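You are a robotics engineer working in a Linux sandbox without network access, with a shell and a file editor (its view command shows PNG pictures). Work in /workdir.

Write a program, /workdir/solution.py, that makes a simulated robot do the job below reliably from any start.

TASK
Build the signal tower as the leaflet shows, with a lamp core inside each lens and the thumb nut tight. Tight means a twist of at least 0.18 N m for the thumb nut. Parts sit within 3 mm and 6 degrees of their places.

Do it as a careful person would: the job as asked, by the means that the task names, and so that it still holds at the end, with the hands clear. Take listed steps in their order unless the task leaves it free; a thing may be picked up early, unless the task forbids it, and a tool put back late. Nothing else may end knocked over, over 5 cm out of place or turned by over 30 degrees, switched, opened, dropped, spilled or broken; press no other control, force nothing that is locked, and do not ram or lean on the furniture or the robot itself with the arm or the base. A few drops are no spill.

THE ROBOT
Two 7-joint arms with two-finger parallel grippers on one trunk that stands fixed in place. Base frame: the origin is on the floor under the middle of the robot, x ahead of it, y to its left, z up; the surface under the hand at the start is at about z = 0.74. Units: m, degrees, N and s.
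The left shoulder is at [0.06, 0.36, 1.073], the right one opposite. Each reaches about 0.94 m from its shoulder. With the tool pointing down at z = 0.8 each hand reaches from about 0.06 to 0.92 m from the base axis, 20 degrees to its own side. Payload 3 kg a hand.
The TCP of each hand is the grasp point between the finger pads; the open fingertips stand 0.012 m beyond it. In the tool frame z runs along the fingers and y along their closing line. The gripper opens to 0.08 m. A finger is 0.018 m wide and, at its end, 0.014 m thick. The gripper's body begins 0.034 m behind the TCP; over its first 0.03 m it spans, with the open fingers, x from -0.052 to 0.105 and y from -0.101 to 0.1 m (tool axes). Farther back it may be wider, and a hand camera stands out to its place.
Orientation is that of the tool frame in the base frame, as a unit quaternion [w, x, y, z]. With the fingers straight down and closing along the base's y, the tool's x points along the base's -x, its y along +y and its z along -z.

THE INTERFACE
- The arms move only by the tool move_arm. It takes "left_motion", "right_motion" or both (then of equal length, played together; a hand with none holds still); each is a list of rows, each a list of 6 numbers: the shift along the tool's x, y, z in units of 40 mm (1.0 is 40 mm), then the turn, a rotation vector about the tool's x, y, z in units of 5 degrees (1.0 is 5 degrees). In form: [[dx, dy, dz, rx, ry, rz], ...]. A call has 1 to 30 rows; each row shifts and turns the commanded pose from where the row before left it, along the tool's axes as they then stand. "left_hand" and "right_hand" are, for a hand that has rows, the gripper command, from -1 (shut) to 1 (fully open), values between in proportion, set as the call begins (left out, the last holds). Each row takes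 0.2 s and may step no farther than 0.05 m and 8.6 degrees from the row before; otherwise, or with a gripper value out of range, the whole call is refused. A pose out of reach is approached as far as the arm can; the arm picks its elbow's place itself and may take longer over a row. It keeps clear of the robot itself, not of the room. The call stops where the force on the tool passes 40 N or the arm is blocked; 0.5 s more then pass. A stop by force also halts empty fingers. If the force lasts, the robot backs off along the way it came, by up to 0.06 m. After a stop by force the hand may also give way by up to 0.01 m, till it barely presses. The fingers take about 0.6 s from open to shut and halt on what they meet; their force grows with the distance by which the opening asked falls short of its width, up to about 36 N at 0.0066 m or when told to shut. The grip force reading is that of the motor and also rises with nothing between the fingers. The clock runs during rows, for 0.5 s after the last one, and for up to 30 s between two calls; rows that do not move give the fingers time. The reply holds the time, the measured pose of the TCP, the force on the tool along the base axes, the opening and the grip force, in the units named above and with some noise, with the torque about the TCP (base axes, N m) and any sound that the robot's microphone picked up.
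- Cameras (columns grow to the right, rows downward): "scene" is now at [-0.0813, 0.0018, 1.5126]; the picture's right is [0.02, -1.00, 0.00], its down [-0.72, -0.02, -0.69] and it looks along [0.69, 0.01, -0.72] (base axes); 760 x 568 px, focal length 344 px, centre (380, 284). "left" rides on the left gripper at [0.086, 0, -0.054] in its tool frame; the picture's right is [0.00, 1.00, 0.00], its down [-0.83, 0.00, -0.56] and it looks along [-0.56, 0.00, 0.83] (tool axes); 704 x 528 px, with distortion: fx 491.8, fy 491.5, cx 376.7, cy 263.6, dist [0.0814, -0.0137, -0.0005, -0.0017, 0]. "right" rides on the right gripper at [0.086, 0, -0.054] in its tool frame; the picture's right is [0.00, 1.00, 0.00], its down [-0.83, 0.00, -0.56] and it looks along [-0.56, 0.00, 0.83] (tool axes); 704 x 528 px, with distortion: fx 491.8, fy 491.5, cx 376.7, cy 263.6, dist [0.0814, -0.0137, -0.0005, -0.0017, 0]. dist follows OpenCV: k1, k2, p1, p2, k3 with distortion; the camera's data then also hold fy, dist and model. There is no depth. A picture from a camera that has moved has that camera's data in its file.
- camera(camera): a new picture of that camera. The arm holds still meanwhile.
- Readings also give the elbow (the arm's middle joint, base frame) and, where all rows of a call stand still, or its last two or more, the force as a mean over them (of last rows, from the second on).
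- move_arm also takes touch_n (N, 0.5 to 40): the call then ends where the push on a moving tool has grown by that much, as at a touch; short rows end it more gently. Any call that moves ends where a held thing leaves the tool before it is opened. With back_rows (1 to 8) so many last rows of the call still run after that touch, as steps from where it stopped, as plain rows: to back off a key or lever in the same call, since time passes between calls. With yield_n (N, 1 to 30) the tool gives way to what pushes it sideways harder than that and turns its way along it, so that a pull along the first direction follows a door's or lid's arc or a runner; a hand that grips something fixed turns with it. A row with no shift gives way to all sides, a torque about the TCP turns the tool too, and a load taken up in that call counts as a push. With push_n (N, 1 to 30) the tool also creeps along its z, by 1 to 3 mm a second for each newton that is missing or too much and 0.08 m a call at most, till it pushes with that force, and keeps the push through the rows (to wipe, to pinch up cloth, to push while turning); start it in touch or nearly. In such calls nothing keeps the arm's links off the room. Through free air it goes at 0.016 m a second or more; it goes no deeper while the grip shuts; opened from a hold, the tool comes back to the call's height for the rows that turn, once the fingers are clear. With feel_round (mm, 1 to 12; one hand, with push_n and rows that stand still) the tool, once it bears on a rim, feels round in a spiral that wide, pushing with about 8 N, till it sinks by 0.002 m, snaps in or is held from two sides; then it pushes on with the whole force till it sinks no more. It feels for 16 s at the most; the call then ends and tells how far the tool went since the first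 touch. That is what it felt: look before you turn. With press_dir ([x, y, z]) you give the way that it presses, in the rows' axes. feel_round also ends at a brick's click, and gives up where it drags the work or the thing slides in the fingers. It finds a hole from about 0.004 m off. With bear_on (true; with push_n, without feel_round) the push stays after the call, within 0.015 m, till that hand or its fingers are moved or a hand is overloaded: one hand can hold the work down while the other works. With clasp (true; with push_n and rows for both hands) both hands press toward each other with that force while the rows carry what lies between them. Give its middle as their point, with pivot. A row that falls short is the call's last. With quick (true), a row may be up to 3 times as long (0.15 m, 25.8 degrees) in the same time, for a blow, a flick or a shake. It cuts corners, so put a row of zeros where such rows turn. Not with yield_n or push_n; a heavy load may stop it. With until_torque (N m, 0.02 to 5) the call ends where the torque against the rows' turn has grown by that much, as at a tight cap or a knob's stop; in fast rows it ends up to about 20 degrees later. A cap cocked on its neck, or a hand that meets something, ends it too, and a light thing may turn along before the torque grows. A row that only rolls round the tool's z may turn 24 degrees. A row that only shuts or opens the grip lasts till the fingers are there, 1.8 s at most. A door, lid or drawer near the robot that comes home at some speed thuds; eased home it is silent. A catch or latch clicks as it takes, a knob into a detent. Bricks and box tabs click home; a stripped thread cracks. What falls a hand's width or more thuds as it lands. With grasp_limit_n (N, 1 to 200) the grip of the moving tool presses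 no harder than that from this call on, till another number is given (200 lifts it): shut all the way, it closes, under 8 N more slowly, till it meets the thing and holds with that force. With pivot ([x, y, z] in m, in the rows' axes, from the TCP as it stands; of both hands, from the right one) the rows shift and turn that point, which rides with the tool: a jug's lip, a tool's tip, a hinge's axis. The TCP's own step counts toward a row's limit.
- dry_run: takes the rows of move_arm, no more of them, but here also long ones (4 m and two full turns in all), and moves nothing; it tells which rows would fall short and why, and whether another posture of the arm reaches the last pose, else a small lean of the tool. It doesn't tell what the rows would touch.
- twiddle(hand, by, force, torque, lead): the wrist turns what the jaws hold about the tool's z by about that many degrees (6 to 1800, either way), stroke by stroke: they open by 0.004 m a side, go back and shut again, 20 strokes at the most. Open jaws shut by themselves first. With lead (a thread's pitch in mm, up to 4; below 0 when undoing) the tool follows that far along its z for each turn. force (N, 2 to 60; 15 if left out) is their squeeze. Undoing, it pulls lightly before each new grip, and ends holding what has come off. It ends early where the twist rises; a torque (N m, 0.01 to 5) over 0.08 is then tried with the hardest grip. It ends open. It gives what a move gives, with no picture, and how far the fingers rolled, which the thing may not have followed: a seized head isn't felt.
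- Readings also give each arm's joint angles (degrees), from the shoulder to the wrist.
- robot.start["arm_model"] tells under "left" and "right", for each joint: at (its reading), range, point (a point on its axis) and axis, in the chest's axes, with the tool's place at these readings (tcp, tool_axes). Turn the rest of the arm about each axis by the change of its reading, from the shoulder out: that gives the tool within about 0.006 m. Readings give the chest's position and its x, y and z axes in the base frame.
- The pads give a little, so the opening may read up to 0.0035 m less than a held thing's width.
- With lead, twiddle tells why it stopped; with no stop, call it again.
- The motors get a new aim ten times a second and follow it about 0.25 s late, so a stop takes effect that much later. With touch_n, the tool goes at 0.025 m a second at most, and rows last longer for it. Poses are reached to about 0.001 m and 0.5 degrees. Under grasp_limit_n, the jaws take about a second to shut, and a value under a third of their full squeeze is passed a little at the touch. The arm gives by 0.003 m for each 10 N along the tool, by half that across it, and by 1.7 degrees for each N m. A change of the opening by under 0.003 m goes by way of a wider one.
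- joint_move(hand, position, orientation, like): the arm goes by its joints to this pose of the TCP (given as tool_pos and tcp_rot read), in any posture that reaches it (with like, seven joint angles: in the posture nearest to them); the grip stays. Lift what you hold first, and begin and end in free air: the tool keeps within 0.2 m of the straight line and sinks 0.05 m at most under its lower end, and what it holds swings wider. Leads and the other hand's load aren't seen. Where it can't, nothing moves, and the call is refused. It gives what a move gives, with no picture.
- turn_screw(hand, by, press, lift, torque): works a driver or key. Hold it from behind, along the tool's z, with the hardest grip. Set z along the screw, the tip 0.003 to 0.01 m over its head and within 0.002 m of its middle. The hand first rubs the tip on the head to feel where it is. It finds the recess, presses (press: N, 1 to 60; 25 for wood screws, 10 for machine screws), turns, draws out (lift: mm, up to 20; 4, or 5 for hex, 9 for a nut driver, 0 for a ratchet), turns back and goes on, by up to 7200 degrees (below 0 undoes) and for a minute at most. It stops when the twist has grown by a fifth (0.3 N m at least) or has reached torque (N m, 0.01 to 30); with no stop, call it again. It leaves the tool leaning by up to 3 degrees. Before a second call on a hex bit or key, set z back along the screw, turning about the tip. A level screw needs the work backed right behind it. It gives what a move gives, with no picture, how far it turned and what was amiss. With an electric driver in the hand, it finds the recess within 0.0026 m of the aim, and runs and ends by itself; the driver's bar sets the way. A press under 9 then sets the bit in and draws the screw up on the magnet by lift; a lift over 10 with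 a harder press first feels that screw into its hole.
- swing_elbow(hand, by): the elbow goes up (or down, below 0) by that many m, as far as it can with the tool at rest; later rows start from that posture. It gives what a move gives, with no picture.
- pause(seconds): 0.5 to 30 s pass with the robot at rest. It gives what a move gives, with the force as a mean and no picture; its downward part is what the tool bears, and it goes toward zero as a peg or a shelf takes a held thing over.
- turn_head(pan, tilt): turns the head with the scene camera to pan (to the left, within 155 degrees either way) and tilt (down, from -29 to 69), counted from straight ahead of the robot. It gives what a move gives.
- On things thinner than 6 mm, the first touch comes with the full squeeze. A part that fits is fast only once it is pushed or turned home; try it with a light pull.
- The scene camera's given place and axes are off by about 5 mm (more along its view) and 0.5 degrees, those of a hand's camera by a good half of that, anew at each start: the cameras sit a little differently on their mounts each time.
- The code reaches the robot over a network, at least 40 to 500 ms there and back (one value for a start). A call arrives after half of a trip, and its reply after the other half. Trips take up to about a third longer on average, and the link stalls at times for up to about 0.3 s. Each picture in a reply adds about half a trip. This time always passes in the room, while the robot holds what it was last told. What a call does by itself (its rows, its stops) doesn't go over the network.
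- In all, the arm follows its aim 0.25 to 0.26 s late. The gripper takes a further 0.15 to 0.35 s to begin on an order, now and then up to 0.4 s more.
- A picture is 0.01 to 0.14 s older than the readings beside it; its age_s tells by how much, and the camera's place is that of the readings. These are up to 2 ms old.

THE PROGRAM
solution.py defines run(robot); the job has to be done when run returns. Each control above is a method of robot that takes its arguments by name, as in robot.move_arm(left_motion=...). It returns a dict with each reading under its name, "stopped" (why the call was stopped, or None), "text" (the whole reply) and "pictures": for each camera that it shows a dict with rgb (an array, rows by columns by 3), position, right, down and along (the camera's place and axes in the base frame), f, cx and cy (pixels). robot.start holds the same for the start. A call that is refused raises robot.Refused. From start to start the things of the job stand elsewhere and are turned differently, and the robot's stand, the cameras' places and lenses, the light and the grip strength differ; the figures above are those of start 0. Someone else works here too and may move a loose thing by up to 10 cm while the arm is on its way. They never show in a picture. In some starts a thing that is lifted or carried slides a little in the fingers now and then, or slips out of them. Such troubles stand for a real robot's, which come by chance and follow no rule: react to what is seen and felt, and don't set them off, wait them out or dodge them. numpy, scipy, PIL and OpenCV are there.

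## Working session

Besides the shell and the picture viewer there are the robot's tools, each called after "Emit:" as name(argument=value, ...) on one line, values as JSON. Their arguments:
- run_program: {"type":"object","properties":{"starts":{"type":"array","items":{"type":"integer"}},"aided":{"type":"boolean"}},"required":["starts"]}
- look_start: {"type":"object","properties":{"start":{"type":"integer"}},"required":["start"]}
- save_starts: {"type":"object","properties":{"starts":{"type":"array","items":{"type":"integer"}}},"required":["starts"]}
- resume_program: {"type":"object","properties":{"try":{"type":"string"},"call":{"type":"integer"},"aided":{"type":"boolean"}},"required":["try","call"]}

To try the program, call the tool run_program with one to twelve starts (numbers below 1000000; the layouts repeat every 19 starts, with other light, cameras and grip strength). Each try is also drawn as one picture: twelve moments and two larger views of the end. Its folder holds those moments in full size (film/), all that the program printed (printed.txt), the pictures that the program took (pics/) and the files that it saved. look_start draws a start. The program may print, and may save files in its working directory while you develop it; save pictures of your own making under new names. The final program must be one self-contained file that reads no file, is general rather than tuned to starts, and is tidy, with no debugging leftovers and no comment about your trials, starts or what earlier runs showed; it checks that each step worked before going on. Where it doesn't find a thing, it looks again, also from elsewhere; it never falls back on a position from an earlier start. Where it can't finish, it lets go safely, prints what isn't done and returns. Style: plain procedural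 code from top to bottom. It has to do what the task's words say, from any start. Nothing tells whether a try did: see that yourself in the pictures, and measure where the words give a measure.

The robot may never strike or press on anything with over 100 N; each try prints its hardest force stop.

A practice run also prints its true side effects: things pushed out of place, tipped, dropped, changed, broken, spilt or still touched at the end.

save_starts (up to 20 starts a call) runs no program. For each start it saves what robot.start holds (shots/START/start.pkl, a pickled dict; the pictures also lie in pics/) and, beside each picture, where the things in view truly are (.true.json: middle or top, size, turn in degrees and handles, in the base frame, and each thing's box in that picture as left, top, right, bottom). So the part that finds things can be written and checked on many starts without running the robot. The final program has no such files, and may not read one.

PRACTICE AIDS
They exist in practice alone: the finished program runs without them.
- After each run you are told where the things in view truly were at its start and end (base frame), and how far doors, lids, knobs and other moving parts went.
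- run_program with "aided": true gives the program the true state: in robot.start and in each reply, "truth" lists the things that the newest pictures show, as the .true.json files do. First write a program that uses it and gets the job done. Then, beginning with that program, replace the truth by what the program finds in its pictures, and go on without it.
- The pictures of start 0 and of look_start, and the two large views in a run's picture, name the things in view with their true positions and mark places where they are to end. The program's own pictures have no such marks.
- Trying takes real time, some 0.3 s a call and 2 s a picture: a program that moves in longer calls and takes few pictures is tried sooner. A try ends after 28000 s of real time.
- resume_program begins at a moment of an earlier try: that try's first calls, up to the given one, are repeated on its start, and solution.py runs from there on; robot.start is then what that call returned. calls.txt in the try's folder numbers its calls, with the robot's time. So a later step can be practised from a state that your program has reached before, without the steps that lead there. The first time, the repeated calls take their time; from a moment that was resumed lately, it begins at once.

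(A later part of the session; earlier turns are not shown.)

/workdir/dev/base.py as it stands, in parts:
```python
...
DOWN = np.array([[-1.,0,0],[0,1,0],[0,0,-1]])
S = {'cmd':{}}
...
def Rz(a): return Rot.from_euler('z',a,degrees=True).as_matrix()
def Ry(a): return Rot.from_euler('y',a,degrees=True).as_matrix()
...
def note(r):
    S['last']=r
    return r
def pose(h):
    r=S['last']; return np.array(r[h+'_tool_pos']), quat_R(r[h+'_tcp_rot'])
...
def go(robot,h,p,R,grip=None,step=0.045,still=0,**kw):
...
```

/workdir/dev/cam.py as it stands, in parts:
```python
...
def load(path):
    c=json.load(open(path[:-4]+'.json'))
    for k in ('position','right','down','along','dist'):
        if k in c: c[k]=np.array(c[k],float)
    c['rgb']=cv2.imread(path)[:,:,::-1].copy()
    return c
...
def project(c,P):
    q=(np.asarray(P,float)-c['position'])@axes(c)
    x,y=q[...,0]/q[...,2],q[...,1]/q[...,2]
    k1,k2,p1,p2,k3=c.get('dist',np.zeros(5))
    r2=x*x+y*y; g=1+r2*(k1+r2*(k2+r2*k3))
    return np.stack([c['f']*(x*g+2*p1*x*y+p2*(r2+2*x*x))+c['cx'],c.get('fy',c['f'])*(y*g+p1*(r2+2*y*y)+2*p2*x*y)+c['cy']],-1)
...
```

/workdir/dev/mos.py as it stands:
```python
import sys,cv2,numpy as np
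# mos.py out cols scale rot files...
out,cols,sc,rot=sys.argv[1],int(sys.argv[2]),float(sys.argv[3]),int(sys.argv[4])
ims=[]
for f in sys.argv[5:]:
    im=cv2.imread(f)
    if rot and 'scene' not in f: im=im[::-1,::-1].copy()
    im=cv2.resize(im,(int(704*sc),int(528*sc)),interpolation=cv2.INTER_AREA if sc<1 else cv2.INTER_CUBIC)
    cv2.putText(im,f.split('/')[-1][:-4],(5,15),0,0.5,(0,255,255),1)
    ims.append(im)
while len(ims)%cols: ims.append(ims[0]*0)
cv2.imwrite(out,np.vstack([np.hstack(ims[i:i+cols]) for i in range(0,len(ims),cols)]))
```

View /tmp/a.png

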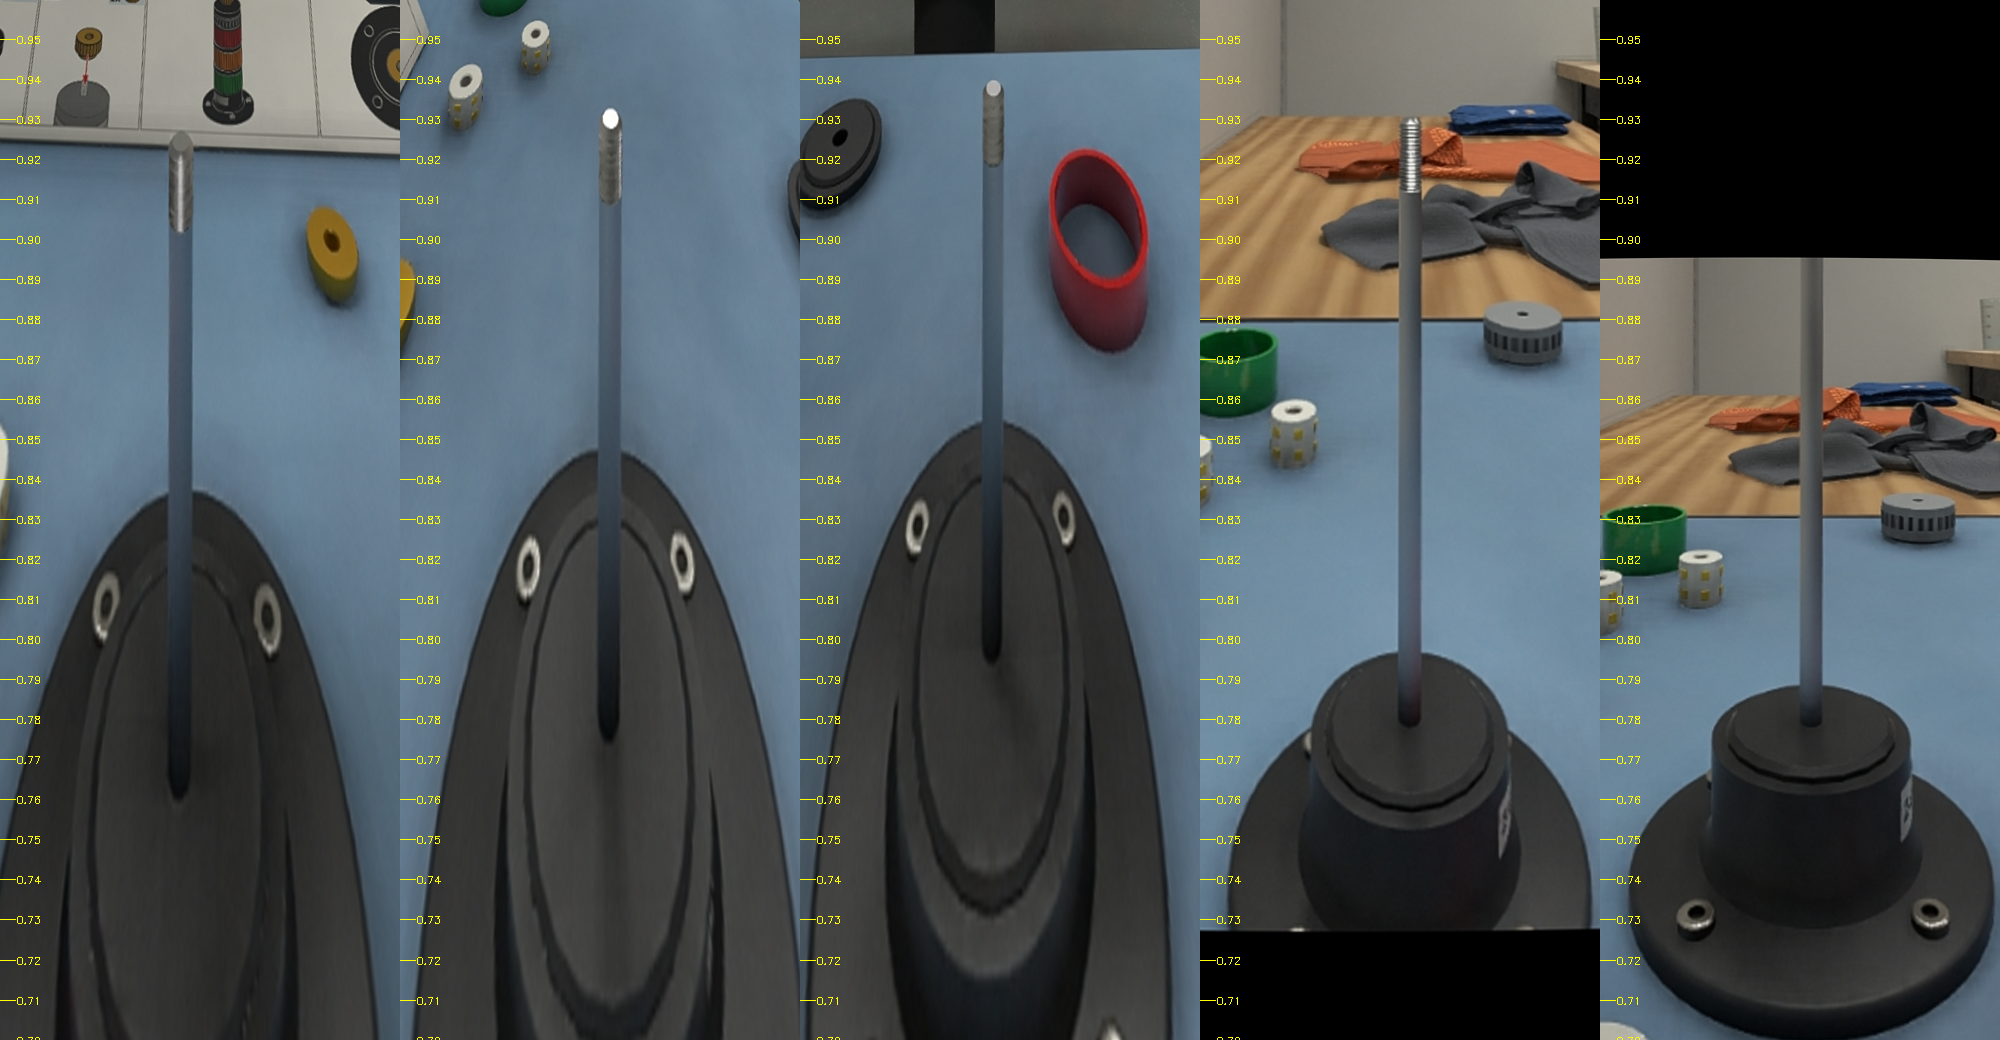

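```bash
cd /workdir; cat >> dev/base.py <<'EOF'
def fine(robot,h,p,R,tol=0.0005,n=4):
    p=np.array(p,float)
    for i in range(n):
        p1,R1=pose(h)
        e=p-p1
        if np.linalg.norm(e[:2])<tol and abs(e[2])<0.001: break
        pc,Rc=S['cmd'].get(h) or pose(h)
        go(robot,h,pc+e*0.8,R,still=1)
def rel(robot,h,d,**kw):
    pc,Rc=S['cmd'].get(h) or pose(h)
    return go(robot,h,pc+np.array(d),Rc,**kw)
def grip(robot,h,g,**kw):
    r=note(robot.move_arm(**{h+'_motion':[[0.]*6],h+'_hand':g},**kw))
    print('grip',g,r[h+'_finger_gap'],r[h+'_grasp_force'],r['time'],[l for l in r['text'].split('\n') if 'sound' in l or 'hear' in l])
    return r
EOF
cat dev/base.py > solution.py; cat >> solution.py <<'EOF'
def run(robot):
    note(robot.start)
    T=robot.start['truth']
    if isinstance(T,dict): T=T.get('things',T)
    rod=np.array([0.650,0.075,0.0]); top=0.929
    seq=[('lamp core',(0.683,0.151),'left',0.763,0.022),('green lens',(0.742,-0.179),'right',0.770,0.05),('divider disc',(0.516,-0.022),'right',0.7535,0.05),
         ('lamp core',(0.700,-0.115),'right',0.763,0.022),('orange lens',(0.6,0.247),'left',0.770,0.05),('divider disc',(0.608,0.356),'left',0.7535,0.05),
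         ('lamp core',(0.744,-0.081),'right',0.763,0.022),('red lens',(0.563,0.131),'left',0.770,0.05),('buzzer',(0.567,-0.239),'right',0.763,0.05),('top cover',(0.742,0.351),'left',0.7535,0.05)]
    park={'left':([0.62,0.30,0.98],Rz(-90)@Ry(-35)@DOWN),'right':([0.62,-0.15,0.98],Rz(90)@Ry(-35)@DOWN)}
    for h in park: go(robot,h,*park[h])
    for name,xy,h,z,w in seq:
        print('=====',name)
        o='left' if h=='right' else 'right'
        R=DOWN if name!='red lens' else Rz(-30)@DOWN
        go(robot,h,[*xy,0.98],R,grip=min(1,(w+0.022)/0.04-1))
        go(robot,h,[*xy,0.80],R); fine(robot,h,[*xy,0.80],R)
        rel(robot,h,[0,0,z-0.80],step=0.02); fine(robot,h,[*xy,z],R)
        grip(robot,h,-1,grasp_limit_n=15)
        off=np.array([*xy,0])-pose(h)[0]; off[1:]=0
        rel(robot,h,[0,0,0.22])
        hang=z-0.74
        p=rod+[0,0,top+hang+0.008]
        go(robot,h,p+[0,0,0.01],R); go(robot,h,p,R); fine(robot,h,p,R)
        robot.camera(camera=h)
        r=rel(robot,h,[0,0,-0.018],touch_n=4,step=0.006)
        if r['stopped']:
            r=note(robot.move_arm(**{h+'_motion':[[0.]*6]*3},push_n=8,feel_round=4)); print(r['text']); S['cmd'][h]=None
        r=rel(robot,h,[0,0,(top-0.042)-pose(h)[0][2]],touch_n=4,step=0.01)
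        robot.camera(camera=h)
        r=grip(robot,h,min(1,(w+0.016)/0.04-1)); print(r['text'][-300:])
        robot.camera(camera=o)
        rel(robot,h,[0,0,0.98-pose(h)[0][2]])
        go(robot,h,*park[h],grip=1)
EOF
```

```text
(no output)
```

Emit:
run_program(starts=[0], aided=true)

```text
start 0: the program ran to its end; ended at 423 s after 236 calls; force stops 4, the hardest at 40 N; side effects: none; picture: runs/004_start0/film.png
truly, at the start (base frame, m): lamp core middle [0.744, -0.081, 0.752], turned -97.0 degrees; green lens middle [0.742, -0.179, 0.755], turned -166.0 degrees; divider disc middle [0.516, -0.022, 0.747], turned 69.0 degrees; lamp core middle [0.683, 0.151, 0.752], turned -84.0 degrees; orange lens middle [0.6, 0.247, 0.755], turned 71.0 degrees; divider disc middle [0.608, 0.356, 0.747], turned 28.0 degrees; lamp core middle [0.7, -0.115, 0.752], turned 169.0 degrees; red lens middle [0.563, 0.131, 0.755], turned -158.0 degrees; buzzer middle [0.567, -0.239, 0.752], turned -88.0 degrees; top cover middle [0.742, 0.351, 0.747], turned -153.0 degrees; thumb nut middle [0.749, 0.004, 0.748], turned 0.0 degrees; black plug middle [0.683, 0.467, 0.747], turned -90.0 degrees; black lead middle [0.571, 0.494, 0.743]; black plug middle [0.683, 0.521, 0.747], turned -90.0 degrees; leaflet middle [0.869, 0.075, 0.883], turned -90.0 degrees
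truly, at the end (base frame, m): green lens middle [0.653, 0.068, 0.791], turned -173.0 degrees; divider disc middle [0.648, 0.075, 0.814], turned 72.0 degrees; lamp core middle [0.648, 0.075, 0.79], turned -68.0 degrees; orange lens middle [0.657, 0.075, 0.833], turned 69.0 degrees; divider disc middle [0.647, 0.075, 0.86], turned 20.0 degrees; lamp core middle [0.648, 0.075, 0.833], turned 158.0 degrees; red lens middle [0.648, 0.075, 0.879], turned -157.0 degrees; buzzer middle [0.648, 0.075, 0.903], turned -88.0 degrees; top cover middle [0.648, 0.076, 0.923], turned -153.0 degrees; thumb nut middle [0.749, 0.004, 0.748], turned 0.0 degrees; black plug middle [0.683, 0.467, 0.747], turned -90.0 degrees; black lead middle [0.571, 0.494, 0.743]; black plug middle [0.683, 0.521, 0.747], turned -90.0 degrees; leaflet middle [0.869, 0.075, 0.883], turned -90.0 degrees; white plug middle [0.682, 0.575, 0.747], turned -90.0 degrees; white lead middle [0.571, 0.602, 0.743]
rr [-1.5 -1.1  0.6] [ 0.11 -0.11 -0.34] t 408.6 [6.4, 27.3, 22.0, 101.2, -12.5, 53.8, 33.3] [-1.4, 0.3, -0.3] 0.0494
stopped stopped in row 4 (left hand): the force on the tool changed by as much as was asked; the commanded pose now lies on the row's line, as far along as the tool got
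go left [0.6514 0.0757 0.9321] err [-1.5 -0.4  8.9] [ 0.11 -0.11 -0.34] t 410.9 [6.5, 28.0, 21.7, 101.6, -12.8, 52.8, 33.4] [-0.5, -0.4, -1.2] 0.0494
time: 414.2
left_tool_pos: [0.6489, 0.0757, 0.9288]
left_tcp_rot: [0.005, 0.003, 1.0, 0.008]
left_contact_force: [0.0, 0.2, 1.8]
left_mean force: [-2.06, 0.49, 3.86]
left_torque: [0.0, 0.02, 0.01]
left_finger_gap: 0.0494
left_grasp_force: 13.6
left_joint angles: [7.3, 28.7, 20.9, 102.3, -14.1, 51.3, 34.5]
left_elbow: [0.2744, 0.3017, 1.313]
right_tool_pos: [0.6207, -0.1506, 0.9809]
right_tcp_rot: [0.214, -0.673, 0.676, 0.212]
right_contact_force: [-0.2, 0.0, 1.1]
right_mean force: [0.08, -0.11, 0.17]
right_torque: [0.01, 0.01, -0.01]
right_finger_gap: 0.0793
right_grasp_force: 0.2
right_joint angles: [-51.8, 31.3, 69.6, 122.5, 8.2, 37.2, -83.6]
right_elbow: [0.2371, -0.4602, 1.3276]
left joints allow a turn about the tool's z of: [270.0, -90.0]
the left tool went since the first touch: [-0.0013, 0.0005, -0.0122]
chest position: [-0.0002, -0.0001, 1.0731]
chest axes: [[1.0, 0.0, 0.0], [0.0, 1.0, 0.0], [0.0, 0.0, 1.0]]
head pan, tilt: [1.2, 46.3]
stops so far: 4, the hardest at 40 N
stopped in row 3 (left hand): it sank and bears again, or is held from two sides; the commanded pose is now the measured one
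stopped stopped in row 1 (left hand): the force on the tool changed by as much as was asked; the commanded pose now lies on the row's line, as far along as the tool got
go left [0.6489 0.0757 0.887 ] err [ 0.  -0.2 41.8] [0.   0.11 0.  ] t 415.5 [7.4, 28.7, 20.9, 102.2, -14.1, 51.4, 34.4] [-0.2, -0.1, 1.0] 0.0494
grip 0.6500000000000001 0.0662 0.1 417.4 []
, 122.5, 8.2, 37.2, -83.5]
right_elbow: [0.2371, -0.4602, 1.3276]
left joints allow a turn about the tool's z of: [270.0, -90.0]
chest position: [-0.0002, -0.0001, 1.0731]
chest axes: [[1.0, 0.0, 0.0], [0.0, 1.0, 0.0], [0.0, 0.0, 1.0]]
head pan, tilt: [1.2, 46.3]
stops so far: 4, the hardest at 40 N
go left [0.6488 0.0756 0.98  ] err [ 1.6  1.1 -2.6] [0. 0. 0.] t 419.2 [6.8, 25.1, 21.7, 100.2, -12.0, 56.9, 33.0] [0.5, 0.3, 0.4] 0.0662
go left [0.62 0.3  0.98] err [-0.6 -0.7 -0.4] [-0.23 -0.41 -0.21] t 422.5 [-40.6, 13.8, 39.6, 121.8, 33.6, 53.6, -113.8] [0.3, -0.6, 0.4] 0.0799
```

```bash
cd /workdir; P=runs/004_start0; grep -E '=====|^stopped|^grip|since|sound|thud|heard' $P/printed.txt | cut -c1-150;  ls $P/pics | grep -v json | tr '\n' ' '; python3 dev/mos.py /tmp/a.png 3 0.7 1 $(ls $P/pics/*.png | tail -n +4 | head -12)
```

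```text
===== lamp core
grip -1 0.0215 13.8 18.1 []
stopped stopped in row 4 (left hand): the force on the tool changed by as much as was asked; the commanded pose now lies on the row's line, as far alo
the left tool went since the first touch: [-0.0028, -0.0003, 0.0]
stopped in row 3 (left hand): it sank and bears again, or is held from two sides; the commanded pose is now the measured one
stopped stopped in row 1 (left hand): the force on the tool changed by as much as was asked; the commanded pose now lies on the row's line, as far alo
grip -0.050000000000000044 0.0386 0.0 39.5 []
===== green lens
grip -1 0.0492 13.3 63.7 []
stopped stopped in row 7 (right hand): the force on the tool changed by as much as was asked; the commanded pose now lies on the row's line, as far al
grip 0.6500000000000001 0.0659 0.1 81.8 ['heard: thud']
heard: thud
===== divider disc
stopped stopped in row 3 (right hand): the force on the tool passed its limit at 40 N (the readings are from after the stop); the commanded pose is no
grip -1 0.0498 13.9 102.7 []
stopped stopped in row 4 (right hand): the force on the tool changed by as much as was asked; the commanded pose now lies on the row's line, as far al
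the right tool went since the first touch: [0.0002, -0.0004, 0.0]
stopped in row 3 (right hand): the force on the tool passed its limit at 40 N (the readings are from after the stop); the commanded pose is now the me
stopped stopped in row 1 (right hand): the force on the tool changed by as much as was asked; the commanded pose now lies on the row's line, as far al
grip 0.6500000000000001 0.0664 0.1 129.1 []
===== lamp core
grip -1 0.0213 14.6 145.4 []
stopped stopped in row 4 (right hand): the force on the tool changed by as much as was asked; the commanded pose now lies on the row's line, as far al
the right tool went since the first touch: [-0.0027, 0.0007, 0.0]
stopped in row 3 (right hand): the force on the tool passed its limit at 40 N (the readings are from after the stop); the commanded pose is now the me
stopped stopped in row 1 (right hand): the force on the tool changed by as much as was asked; the commanded pose now lies on the row's line, as far al
grip -0.050000000000000044 0.0381 0.1 173.3 []
===== orange lens
grip -1 0.0497 15.0 192.8 []
stopped stopped in row 7 (left hand): the force on the tool changed by as much as was asked; the commanded pose now lies on the row's line, as far alo
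grip 0.6500000000000001 0.0657 0.0 207.9 []
===== divider disc
grip -1 0.0502 13.9 231.0 []
stopped stopped in row 4 (left hand): the force on the tool changed by as much as was asked; the commanded pose now lies on the row's line, as far alo
the left tool went since the first touch: [-0.0018, 0.001, -0.0455]
stopped in row 3 (left hand): it sank and bears again, or is held from two sides; the commanded pose is now the measured one
stopped stopped in row 1 (left hand): the force on the tool changed by as much as was asked; the commanded pose now lies on the row's line, as far alo
grip 0.6500000000000001 0.0657 0.0 250.2 []
===== lamp core
grip -1 0.0214 14.6 270.9 []
stopped stopped in row 4 (right hand): the force on the tool changed by as much as was asked; the commanded pose now lies on the row's line, as far al
the right tool went since the first touch: [-0.0022, 0.0, -0.0564]
stopped in row 3 (right hand): it sank and bears again, or is held from two sides; the commanded pose is now the measured one
stopped stopped in row 1 (right hand): the force on the tool changed by as much as was asked; the commanded pose now lies on the row's line, as far al
grip -0.050000000000000044 0.0382 0.0 293.5 []
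===== red lens
grip -1 0.0493 14.4 314.6 []
stopped stopped in row 7 (left hand): the force on the tool passed its limit at 40 N (the readings are from after the stop); the commanded pose is now
grip 0.6500000000000001 0.0662 0.1 328.1 []
===== buzzer
grip -1 0.0497 13.9 350.7 []
stopped stopped in row 4 (right hand): the force on the tool changed by as much as was asked; the commanded pose now lies on the row's line, as far al
the right tool went since the first touch: [-0.0008, -0.0016, -0.0045]
stopped in row 3 (right hand): it sank and bears again, or is held from two sides; the commanded pose is now the measured one
stopped stopped in row 1 (right hand): the force on the tool changed by as much as was asked; the commanded pose now lies on the row's line, as far al
grip 0.6500000000000001 0.0658 0.2 373.9 []
===== top cover
grip -1 0.0494 14.6 398.2 []
stopped stopped in row 4 (left hand): the force on the tool changed by as much as was asked; the commanded pose now lies on the row's line, as far alo
the left tool went since the first touch: [-0.0013, 0.0005, -0.0122]
stopped in row 3 (left hand): it sank and bears again, or is held from two sides; the commanded pose is now the measured one
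stopped stopped in row 1 (left hand): the force on the tool changed by as much as was asked; the commanded pose now lies on the row's line, as far alo
grip 0.6500000000000001 0.0662 0.1 417.4 []
000_left.png 000_right.png 000_scene.png 017_left.png 022_left.png 024_right.png 052_right.png 056_right.png 058_left.png 081_right.png 086_right.png 088_left.png 105_right.png 110_right.png 112_left.png 130_left.png 134_left.png 136_right.png 156_left.png 161_left.png 163_right.png 184_right.png 189_right.png 191_left.png 209_left.png 213_left.png 215_right.png 234_right.png 239_right.png 241_left.png 264_left.png 269_left.png 271_right.png 
```

View /tmp/a.png

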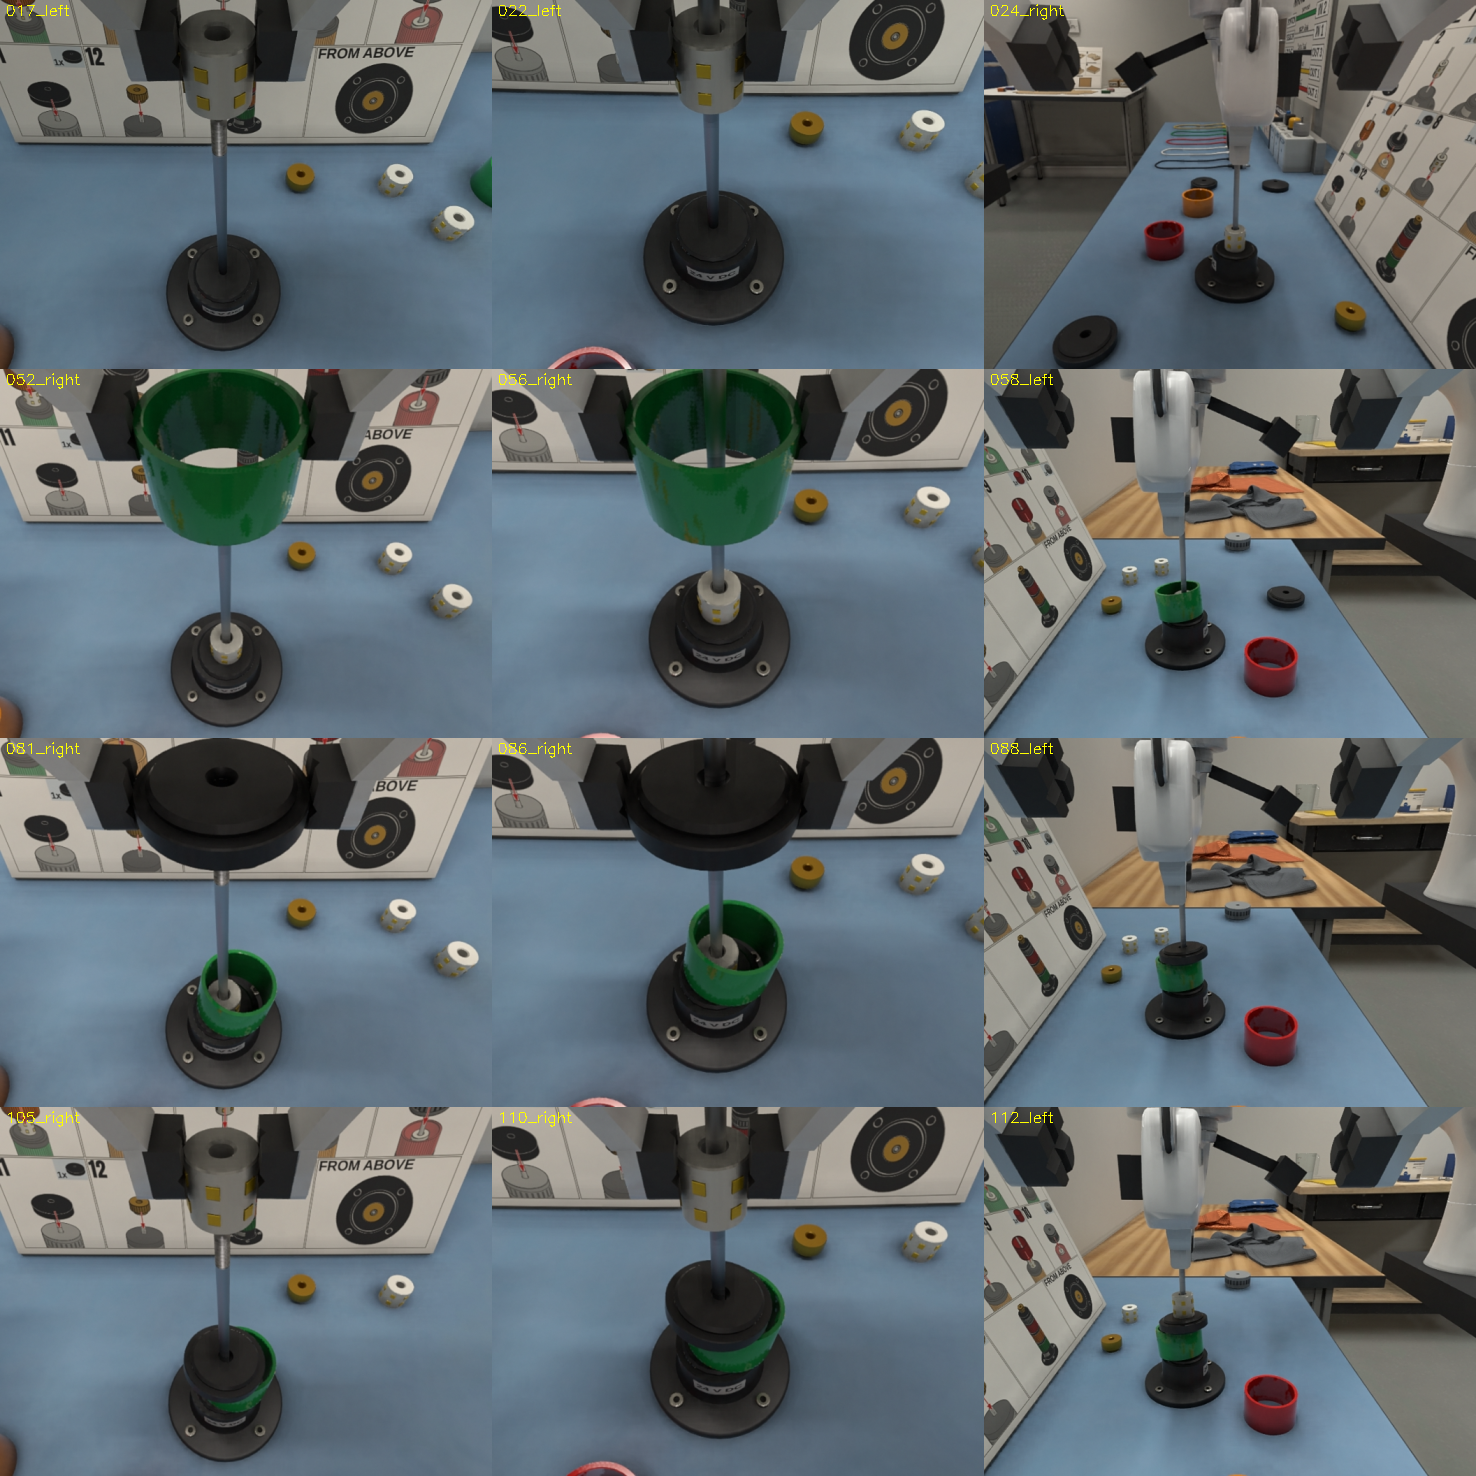

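```bash
cd /workdir; python3 - <<'EOF'
import sys; sys.path.insert(0,'dev')
from cam import *
import json,glob
zs=set()
for f in glob.glob('shots/*/pics/*.true.json'):
    for t in json.load(open(f))['things']:
        if 'size' in t and 'plug' not in t['name']: zs.add((t['name'],tuple(t['size']),tuple(t['foot_top_z']),t['tilt']))
print(sorted(zs))
P='runs/003_start0/pics/'
L=pickle.load(open('runs/003_start0/log.pkl','rb'))
out=[]
for n,l in (('073',L[-3]),('077',L[-2])):
    c=load(P+n+'_left.png'); p=np.array(l['right_tool_pos'])
    res=0.00025
    xx,zz=np.meshgrid(np.arange(0.11,-0.12,-res),np.arange(0.17,-0.03,-res))
    Q=np.stack([xx+p[0],xx*0+p[1]+(0.0 if n=='073' else 0.035),zz+p[2]],-1)
    uv=project(c,Q).astype(np.float32)
    im=cv2.remap(c['rgb'],uv[...,0],uv[...,1],cv2.INTER_CUBIC)
    im=(255*(im/255.)**0.7).astype(np.uint8)
    for v in range(-110,120,10):
        x=int((0.11-v/1000)/res); cv2.line(im,(x,0),(x,im.shape[0]),(0,200,255) if v%50==0 else (90,120,140),1); cv2.putText(im,str(v),(x-10,12),0,0.35,(255,255,0))
    for v in range(-20,170,10):
        y=int((0.17-v/1000)/res); cv2.line(im,(0,y),(im.shape[1],y),(0,200,255) if v%50==0 else (90,120,140),1); cv2.putText(im,str(v),(0,y),0,0.35,(255,255,0))
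    out.append(im)
cv2.imwrite('/tmp/a.png',np.hstack(out)[:,:,::-1])
EOF
```

```text
[('buzzer', (0.05, 0.05, 0.025), (0.74, 0.765), 0), ('divider disc', (0.051, 0.051, 0.014), (0.74, 0.754), 0), ('green lens', (0.05, 0.05, 0.03), (0.74, 0.77), 0), ('lamp core', (0.022, 0.022, 0.023), (0.74, 0.763), 0), ('leaflet', (0.42, 0.145, 0.287), (0.74, 1.027), 0), ('orange lens', (0.05, 0.05, 0.03), (0.74, 0.77), 0), ('red lens', (0.05, 0.05, 0.03), (0.74, 0.77), 0), ('thumb nut', (0.026, 0.026, 0.016), (0.74, 0.756), 0), ('top cover', (0.05, 0.05, 0.014), (0.74, 0.754), 0)]Traceback (most recent call last):
  File "<stdin>", line 13, in <module>
KeyError: 'right_tool_pos'
```

View /tmp/a.png

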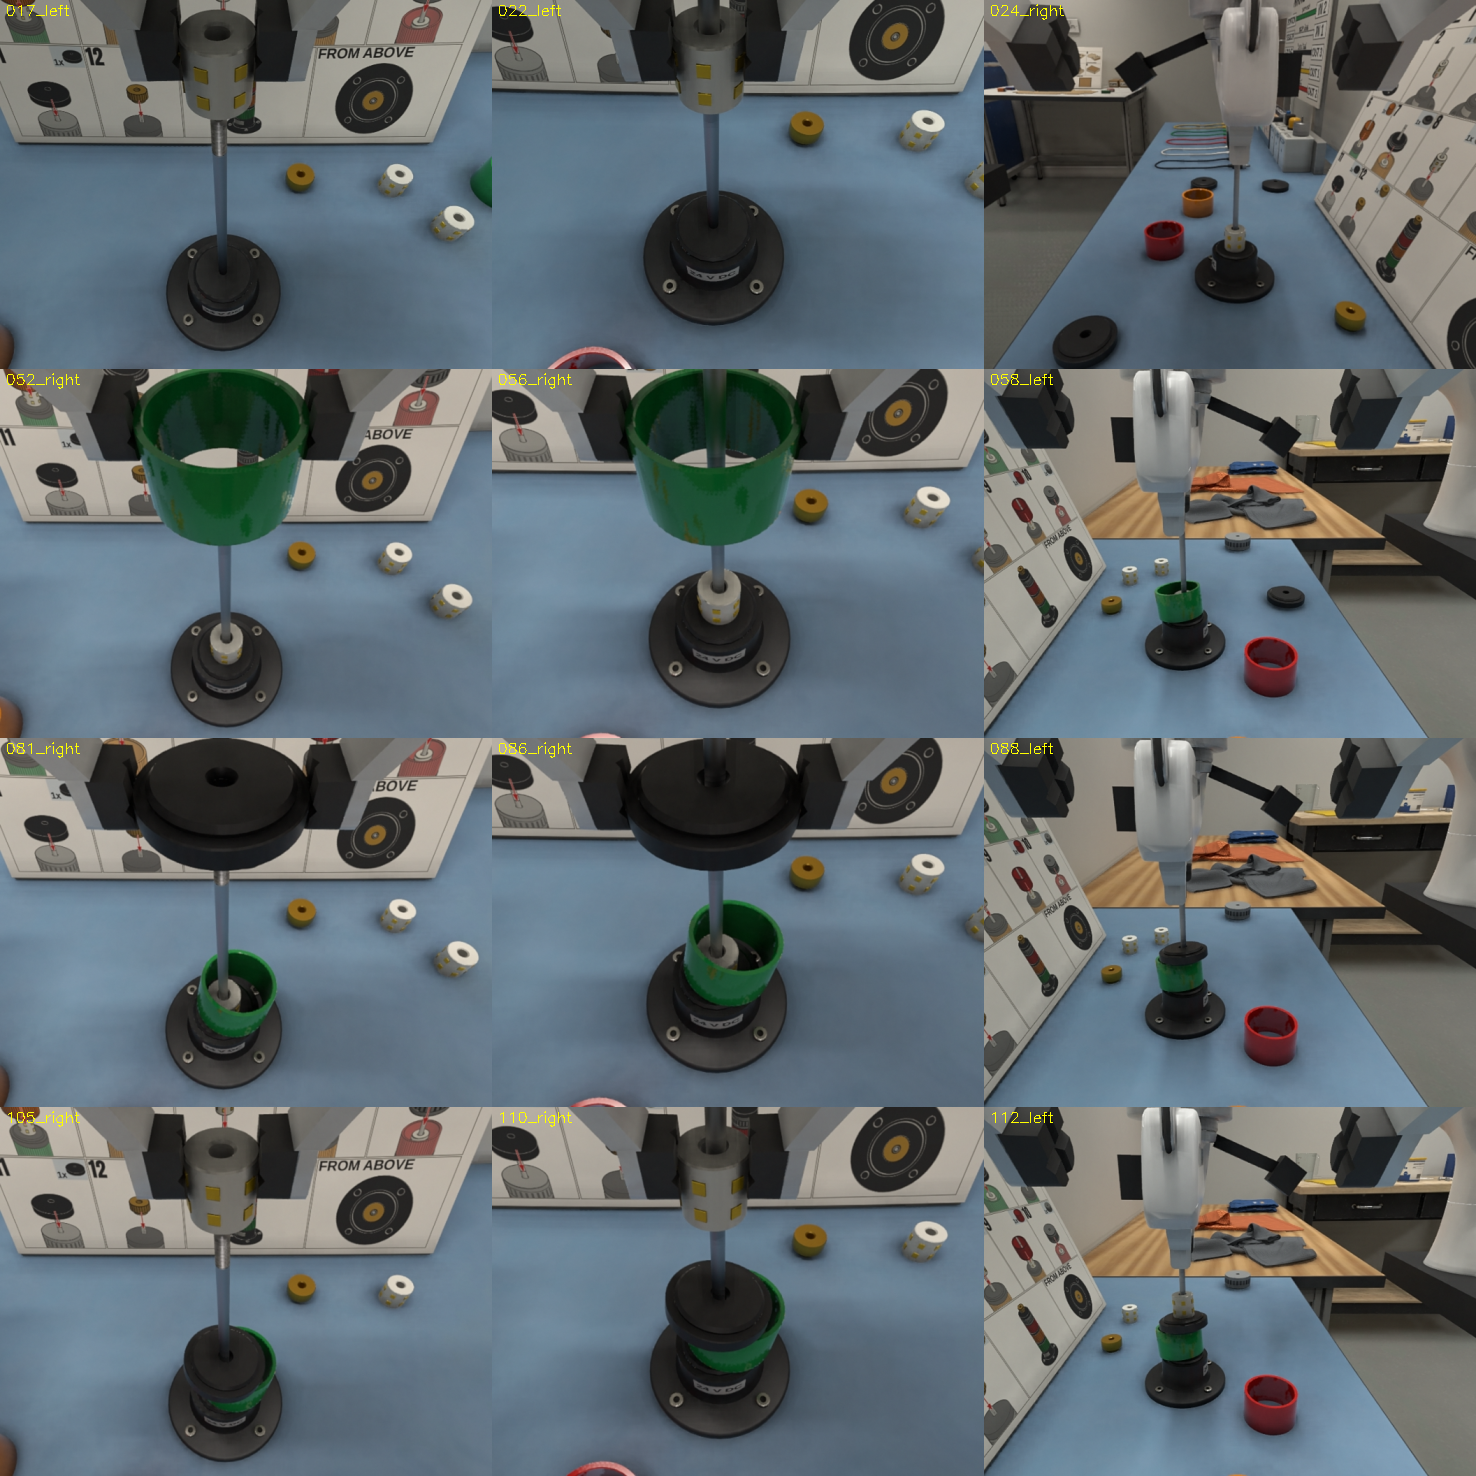

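```bash
cd /workdir; rm /tmp/a.png; python3 - <<'EOF'
import sys; sys.path.insert(0,'dev')
from cam import *
P='runs/003_start0/pics/'
L=pickle.load(open('runs/003_start0/log.pkl','rb'))
print({k:v for k,v in L[-2].items() if k!='pictures'})
out=[]
for n,p in (('073',[0.5514,-0.0994,1.0005]),('077',[0.5497,-0.1011,0.9994])):
    c=load(P+n+'_left.png'); p=np.array(p)
    res=0.0003
    xx,zz=np.meshgrid(np.arange(0.11,-0.12,-res),np.arange(0.17,-0.03,-res))
    Q=np.stack([xx+p[0],xx*0+p[1]+(0.0 if n=='073' else 0.035),zz+p[2]],-1)
    uv=project(c,Q).astype(np.float32)
    im=cv2.remap(c['rgb'],uv[...,0],uv[...,1],cv2.INTER_CUBIC)
    im=(255*(im/255.)**0.7).astype(np.uint8)
    for v in range(-110,120,10):
        x=int((0.11-v/1000)/res); cv2.line(im,(x,0),(x,im.shape[0]),(0,200,255) if v%50==0 else (90,120,140),1); cv2.putText(im,str(v),(x-10,12),0,0.35,(255,255,0))
    for v in range(-20,170,10):
        y=int((0.17-v/1000)/res); cv2.line(im,(0,y),(im.shape[1],y),(0,200,255) if v%50==0 else (90,120,140),1); cv2.putText(im,str(v),(0,y),0,0.35,(255,255,0))
    out.append(im)
cv2.imwrite('/tmp/a.png',np.hstack(out)[:,:,::-1])
EOF
```

```text
{'stopped': None, 'text': 'taken', 'taken': ''}
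```

View /tmp/a.png

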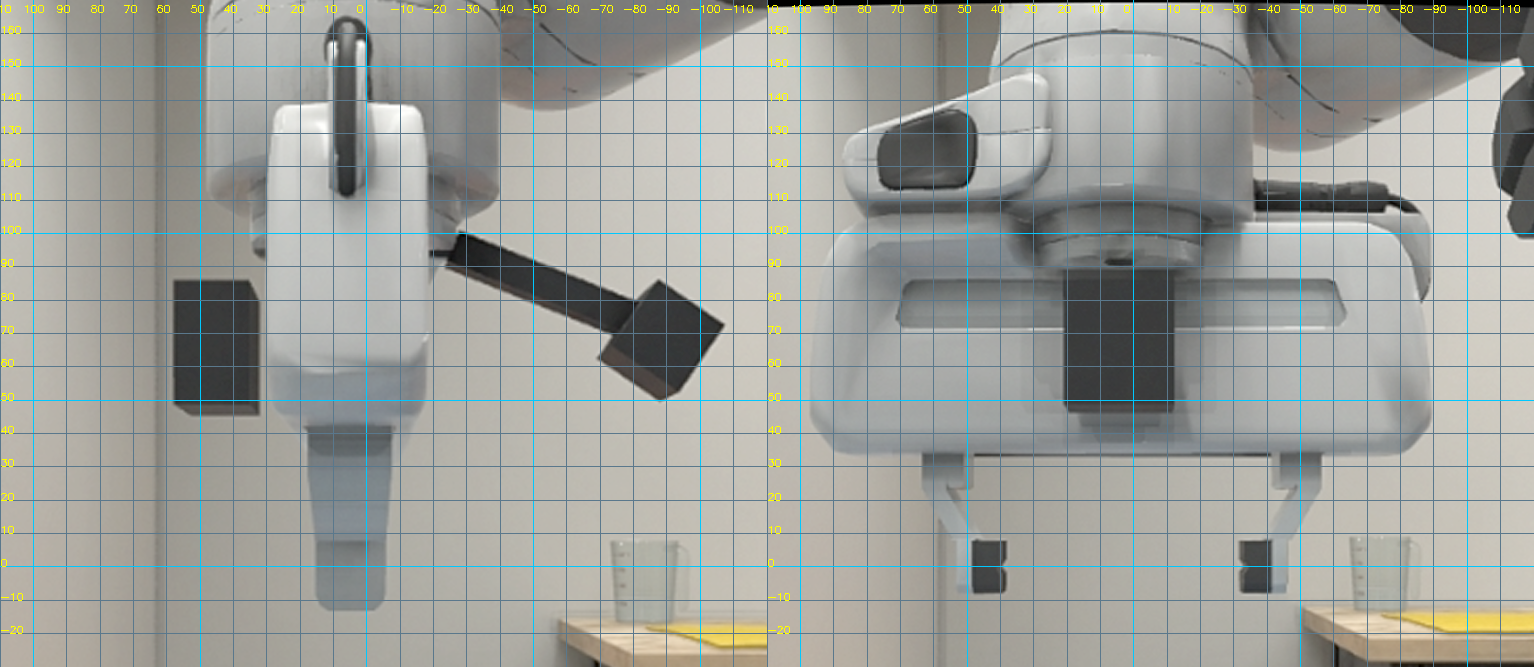

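```bash
cd /workdir; cat > dev/kin.py <<'EOF'
import numpy as np, pickle
from scipy.spatial.transform import Rotation as Rot
M=pickle.load(open('/workdir/shots/0/start.pkl','rb'))['arm_model']
CH=np.array([0,0,1.073])
def rot(a,t):
    K=np.array([[0,-a[2],a[1]],[a[2],0,-a[0]],[-a[1],a[0],0]]); return np.eye(3)+np.sin(t)*K+(1-np.cos(t))*K@K
def fk(h,q):
    m=M[h]; R=np.eye(3); t=np.zeros(3); P=[];A=[]
    for i in range(7):
        a=np.array(m['axis'][i]); p=np.array(m['point'][i])+CH
        P.append(R@p+t);A.append(R@a)
        Q=rot(a/np.linalg.norm(a),np.radians(q[i]-m['at'][i]))
        t=t+R@(p-Q@p); R=R@Q
    return R@(np.array(m['tcp'])+CH)+t,R@np.array(m['tool_axes']).T,np.array(P),np.array(A)
def ik(h,p,R,q,n=60):
    q=np.array(q,float); lo,hi=np.array(M[h]['range']).T
    for i in range(n):
        p1,R1,P,A=fk(h,q)
        e=np.r_[p-p1,0.3*Rot.from_matrix(R@R1.T).as_rotvec()]
        if np.linalg.norm(e)<3e-4: return q,True
        J=np.r_[np.cross(A,p1-P).T,0.3*A.T]
        d=np.degrees(J.T@np.linalg.solve(J@J.T+1e-4*np.eye(6),e))
        q=np.clip(q+d*min(1,20/np.abs(d).max()),lo+3,hi-3)
    return q,False
DOWN = np.array([[-1.,0,0],[0,1,0],[0,0,-1]])
def Rz(a): return Rot.from_euler('z',a,degrees=True).as_matrix()
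def Ry(a): return Rot.from_euler('y',a,degrees=True).as_matrix()
def lean(az,th): return Rz(az)@Ry(-th)@Rz(180)@DOWN
EOF
python3 - <<'EOF'
import sys; sys.path.insert(0,'dev')
from kin import *
np.set_printoptions(precision=2,suppress=True,linewidth=160)
print(fk('left',[4.6,26.4,24.5,98.4,-12.6,57.9,-56.6])[:2])
rng=np.random.default_rng(0)
for p in ([0.65,0.075,0.77],[0.6,0.3,0.77]):
  for az in range(-150,151,15):
    R=lean(az,62); best=[]
    for k in range(40):
        lo,hi=np.array(M['left']['range']).T
        q0=np.array([rng.uniform(-60,60),rng.uniform(10,70),rng.uniform(-60,60),rng.uniform(60,120),rng.uniform(-120,120),rng.uniform(0,130),rng.uniform(-200,110)])
        q,ok=ik('left',np.array(p),R,q0,30)
        if ok:
            _,_,P,A=fk('left',q)
            best.append((min(P[4][2],0.9)+0.1*P[3][2]+0.002*min(15,np.min(np.r_[q-lo,hi-q])),q,P[4],P[3]))
    if best:
        b=max(best,key=lambda x:x[0]); print(p,az,len(best),np.round(b[1]),'wrist',b[2],'elbow',b[3])
    else: print(p,az,'none')
EOF
```

```text
(array([0.65, 0.07, 0.98]), array([[ 0.,  1.,  0.],
       [ 1., -0.,  0.],
       [ 0.,  0., -1.]]))
[0.65, 0.075, 0.77] -150 none
[0.65, 0.075, 0.77] -135 32 [10. 69.  3. 62. 45. 93. 41.] wrist [0.72 0.22 0.93] elbow [0.38 0.3  1.11]
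[0.65, 0.075, 0.77] -120 27 [ 8. 60.  5. 79. 55. 78. 41.] wrist [0.68 0.23 0.93] elbow [0.37 0.31 1.16]
[0.65, 0.075, 0.77] -105 24 [11. 53.  2. 92. 70. 68. 38.] wrist [0.64 0.23 0.93] elbow [0.36 0.3  1.2 ]
[0.65, 0.075, 0.77] -90 28 [ 11.  49.   3. 101.  85.  57.  35.] wrist [0.6  0.22 0.93] elbow [0.34 0.3  1.22]
[0.65, 0.075, 0.77] -75 21 [ 24.  45.  -8. 108. 108.  55.  31.] wrist [0.57 0.21 0.93] elbow [0.32 0.25 1.24]
[0.65, 0.075, 0.77] -60 27 [ 23.  43.  -3. 111. 126.  45.  25.] wrist [0.55 0.18 0.94] elbow [0.32 0.26 1.25]
[0.65, 0.075, 0.77] -45 14 [ 24.  42.  -1. 112. 148.  39.  15.] wrist [0.53 0.16 0.94] elbow [0.31 0.25 1.25]
[0.65, 0.075, 0.77] -30 none
[0.65, 0.075, 0.77] -15 none
[0.65, 0.075, 0.77] 0 14 [  30.   42.   -0.  112. -138.   41.  -19.] wrist [0.51 0.1  0.94] elbow [0.3  0.22 1.25]
[0.65, 0.075, 0.77] 15 26 [  30.   44.    4.  110. -117.   49.  -28.] wrist [0.5  0.08 0.94] elbow [0.3  0.22 1.24]
[0.65, 0.075, 0.77] 30 26 [ 37.  46.  -1. 105. -96.  54. -32.] wrist [0.5  0.04 0.93] elbow [0.29 0.19 1.23]
[0.65, 0.075, 0.77] 45 25 [ 37.  50.   2.  97. -80.  64. -36.] wrist [0.51 0.01 0.93] elbow [0.3  0.18 1.21]
[0.65, 0.075, 0.77] 60 28 [ 42.  56.  -2.  87. -63.  72. -39.] wrist [ 0.53 -0.03  0.93] elbow [0.29 0.16 1.18]
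[0.65, 0.075, 0.77] 75 23 [ 41.  63.  -2.  72. -52.  85. -40.] wrist [ 0.56 -0.06  0.93] elbow [0.3  0.15 1.14]
[0.65, 0.075, 0.77] 90 30 [ 41.  74.  -4.  51. -40. 100. -41.] wrist [ 0.59 -0.08  0.93] elbow [0.31 0.15 1.08]
[0.65, 0.075, 0.77] 105 none
[0.65, 0.075, 0.77] 120 none
[0.65, 0.075, 0.77] 135 none
[0.65, 0.075, 0.77] 150 none
[0.6, 0.3, 0.77] -150 29 [ -6.  62.   3.  72.  22. 103.  21.] wrist [0.71 0.4  0.94] elbow [0.38 0.39 1.15]
[0.6, 0.3, 0.77] -135 32 [-8. 57.  3. 83. 32. 94. 25.] wrist [0.68 0.43 0.94] elbow [0.37 0.4  1.18]
[0.6, 0.3, 0.77] -120 30 [-9. 51.  0. 94. 44. 86. 27.] wrist [0.64 0.45 0.94] elbow [0.36 0.4  1.21]
[0.6, 0.3, 0.77] -105 26 [-12.  47.   3. 104.  54.  75.  28.] wrist [0.6  0.45 0.94] elbow [0.34 0.42 1.23]
[0.6, 0.3, 0.77] -90 28 [-10.  42.   0. 113.  69.  68.  26.] wrist [0.56 0.45 0.94] elbow [0.33 0.41 1.25]
[0.6, 0.3, 0.77] -75 19 [ -7.  39.  -2. 121.  86.  63.  23.] wrist [0.53 0.43 0.94] elbow [0.32 0.39 1.27]
[0.6, 0.3, 0.77] -60 29 [ -4.  36.  -2. 127. 104.  57.  20.] wrist [0.5  0.41 0.94] elbow [0.31 0.38 1.28]
[0.6, 0.3, 0.77] -45 19 [ -0.  34.  -3. 131. 124.  54.  15.] wrist [0.48 0.38 0.94] elbow [0.3  0.36 1.29]
[0.6, 0.3, 0.77] -30 17 [ -3.  32.   3. 134. 145.  49.   7.] wrist [0.47 0.36 0.94] elbow [0.3  0.37 1.3 ]
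[0.6, 0.3, 0.77] -15 none
[0.6, 0.3, 0.77] 0 none
[0.6, 0.3, 0.77] 15 18 [   6.   32.    5.  135. -149.   51.  -10.] wrist [0.46 0.28 0.94] elbow [0.29 0.33 1.3 ]
[0.6, 0.3, 0.77] 30 26 [  13.   33.    2.  132. -127.   53.  -14.] wrist [0.47 0.25 0.94] elbow [0.29 0.3  1.29]
[0.6, 0.3, 0.77] 45 28 [  17.   35.    2.  128. -107.   57.  -19.] wrist [0.48 0.22 0.94] elbow [0.3  0.29 1.28]
[0.6, 0.3, 0.77] 60 33 [ 21.  38.   0. 122. -88.  61. -23.] wrist [0.5  0.19 0.94] elbow [0.3  0.27 1.27]
[0.6, 0.3, 0.77] 75 30 [ 24.  42.  -2. 114. -71.  67. -26.] wrist [0.53 0.17 0.94] elbow [0.31 0.25 1.25]
[0.6, 0.3, 0.77] 90 30 [ 26.  46.  -4. 106. -55.  74. -28.] wrist [0.56 0.15 0.94] elbow [0.32 0.24 1.23]
[0.6, 0.3, 0.77] 105 39 [ 21.  51.   1.  95. -46.  85. -27.] wrist [0.6  0.15 0.94] elbow [0.34 0.25 1.21]
[0.6, 0.3, 0.77] 120 33 [ 20.  56.  -1.  85. -34.  93. -25.] wrist [0.64 0.16 0.94] elbow [0.35 0.25 1.18]
[0.6, 0.3, 0.77] 135 37 [ 19.  61.  -4.  74. -23. 102. -22.] wrist [0.68 0.17 0.94] elbow [0.36 0.26 1.15]
[0.6, 0.3, 0.77] 150 35 [ 13.  66.  -1.  64. -15. 110. -14.] wrist [0.71 0.21 0.94] elbow [0.37 0.29 1.13]
```

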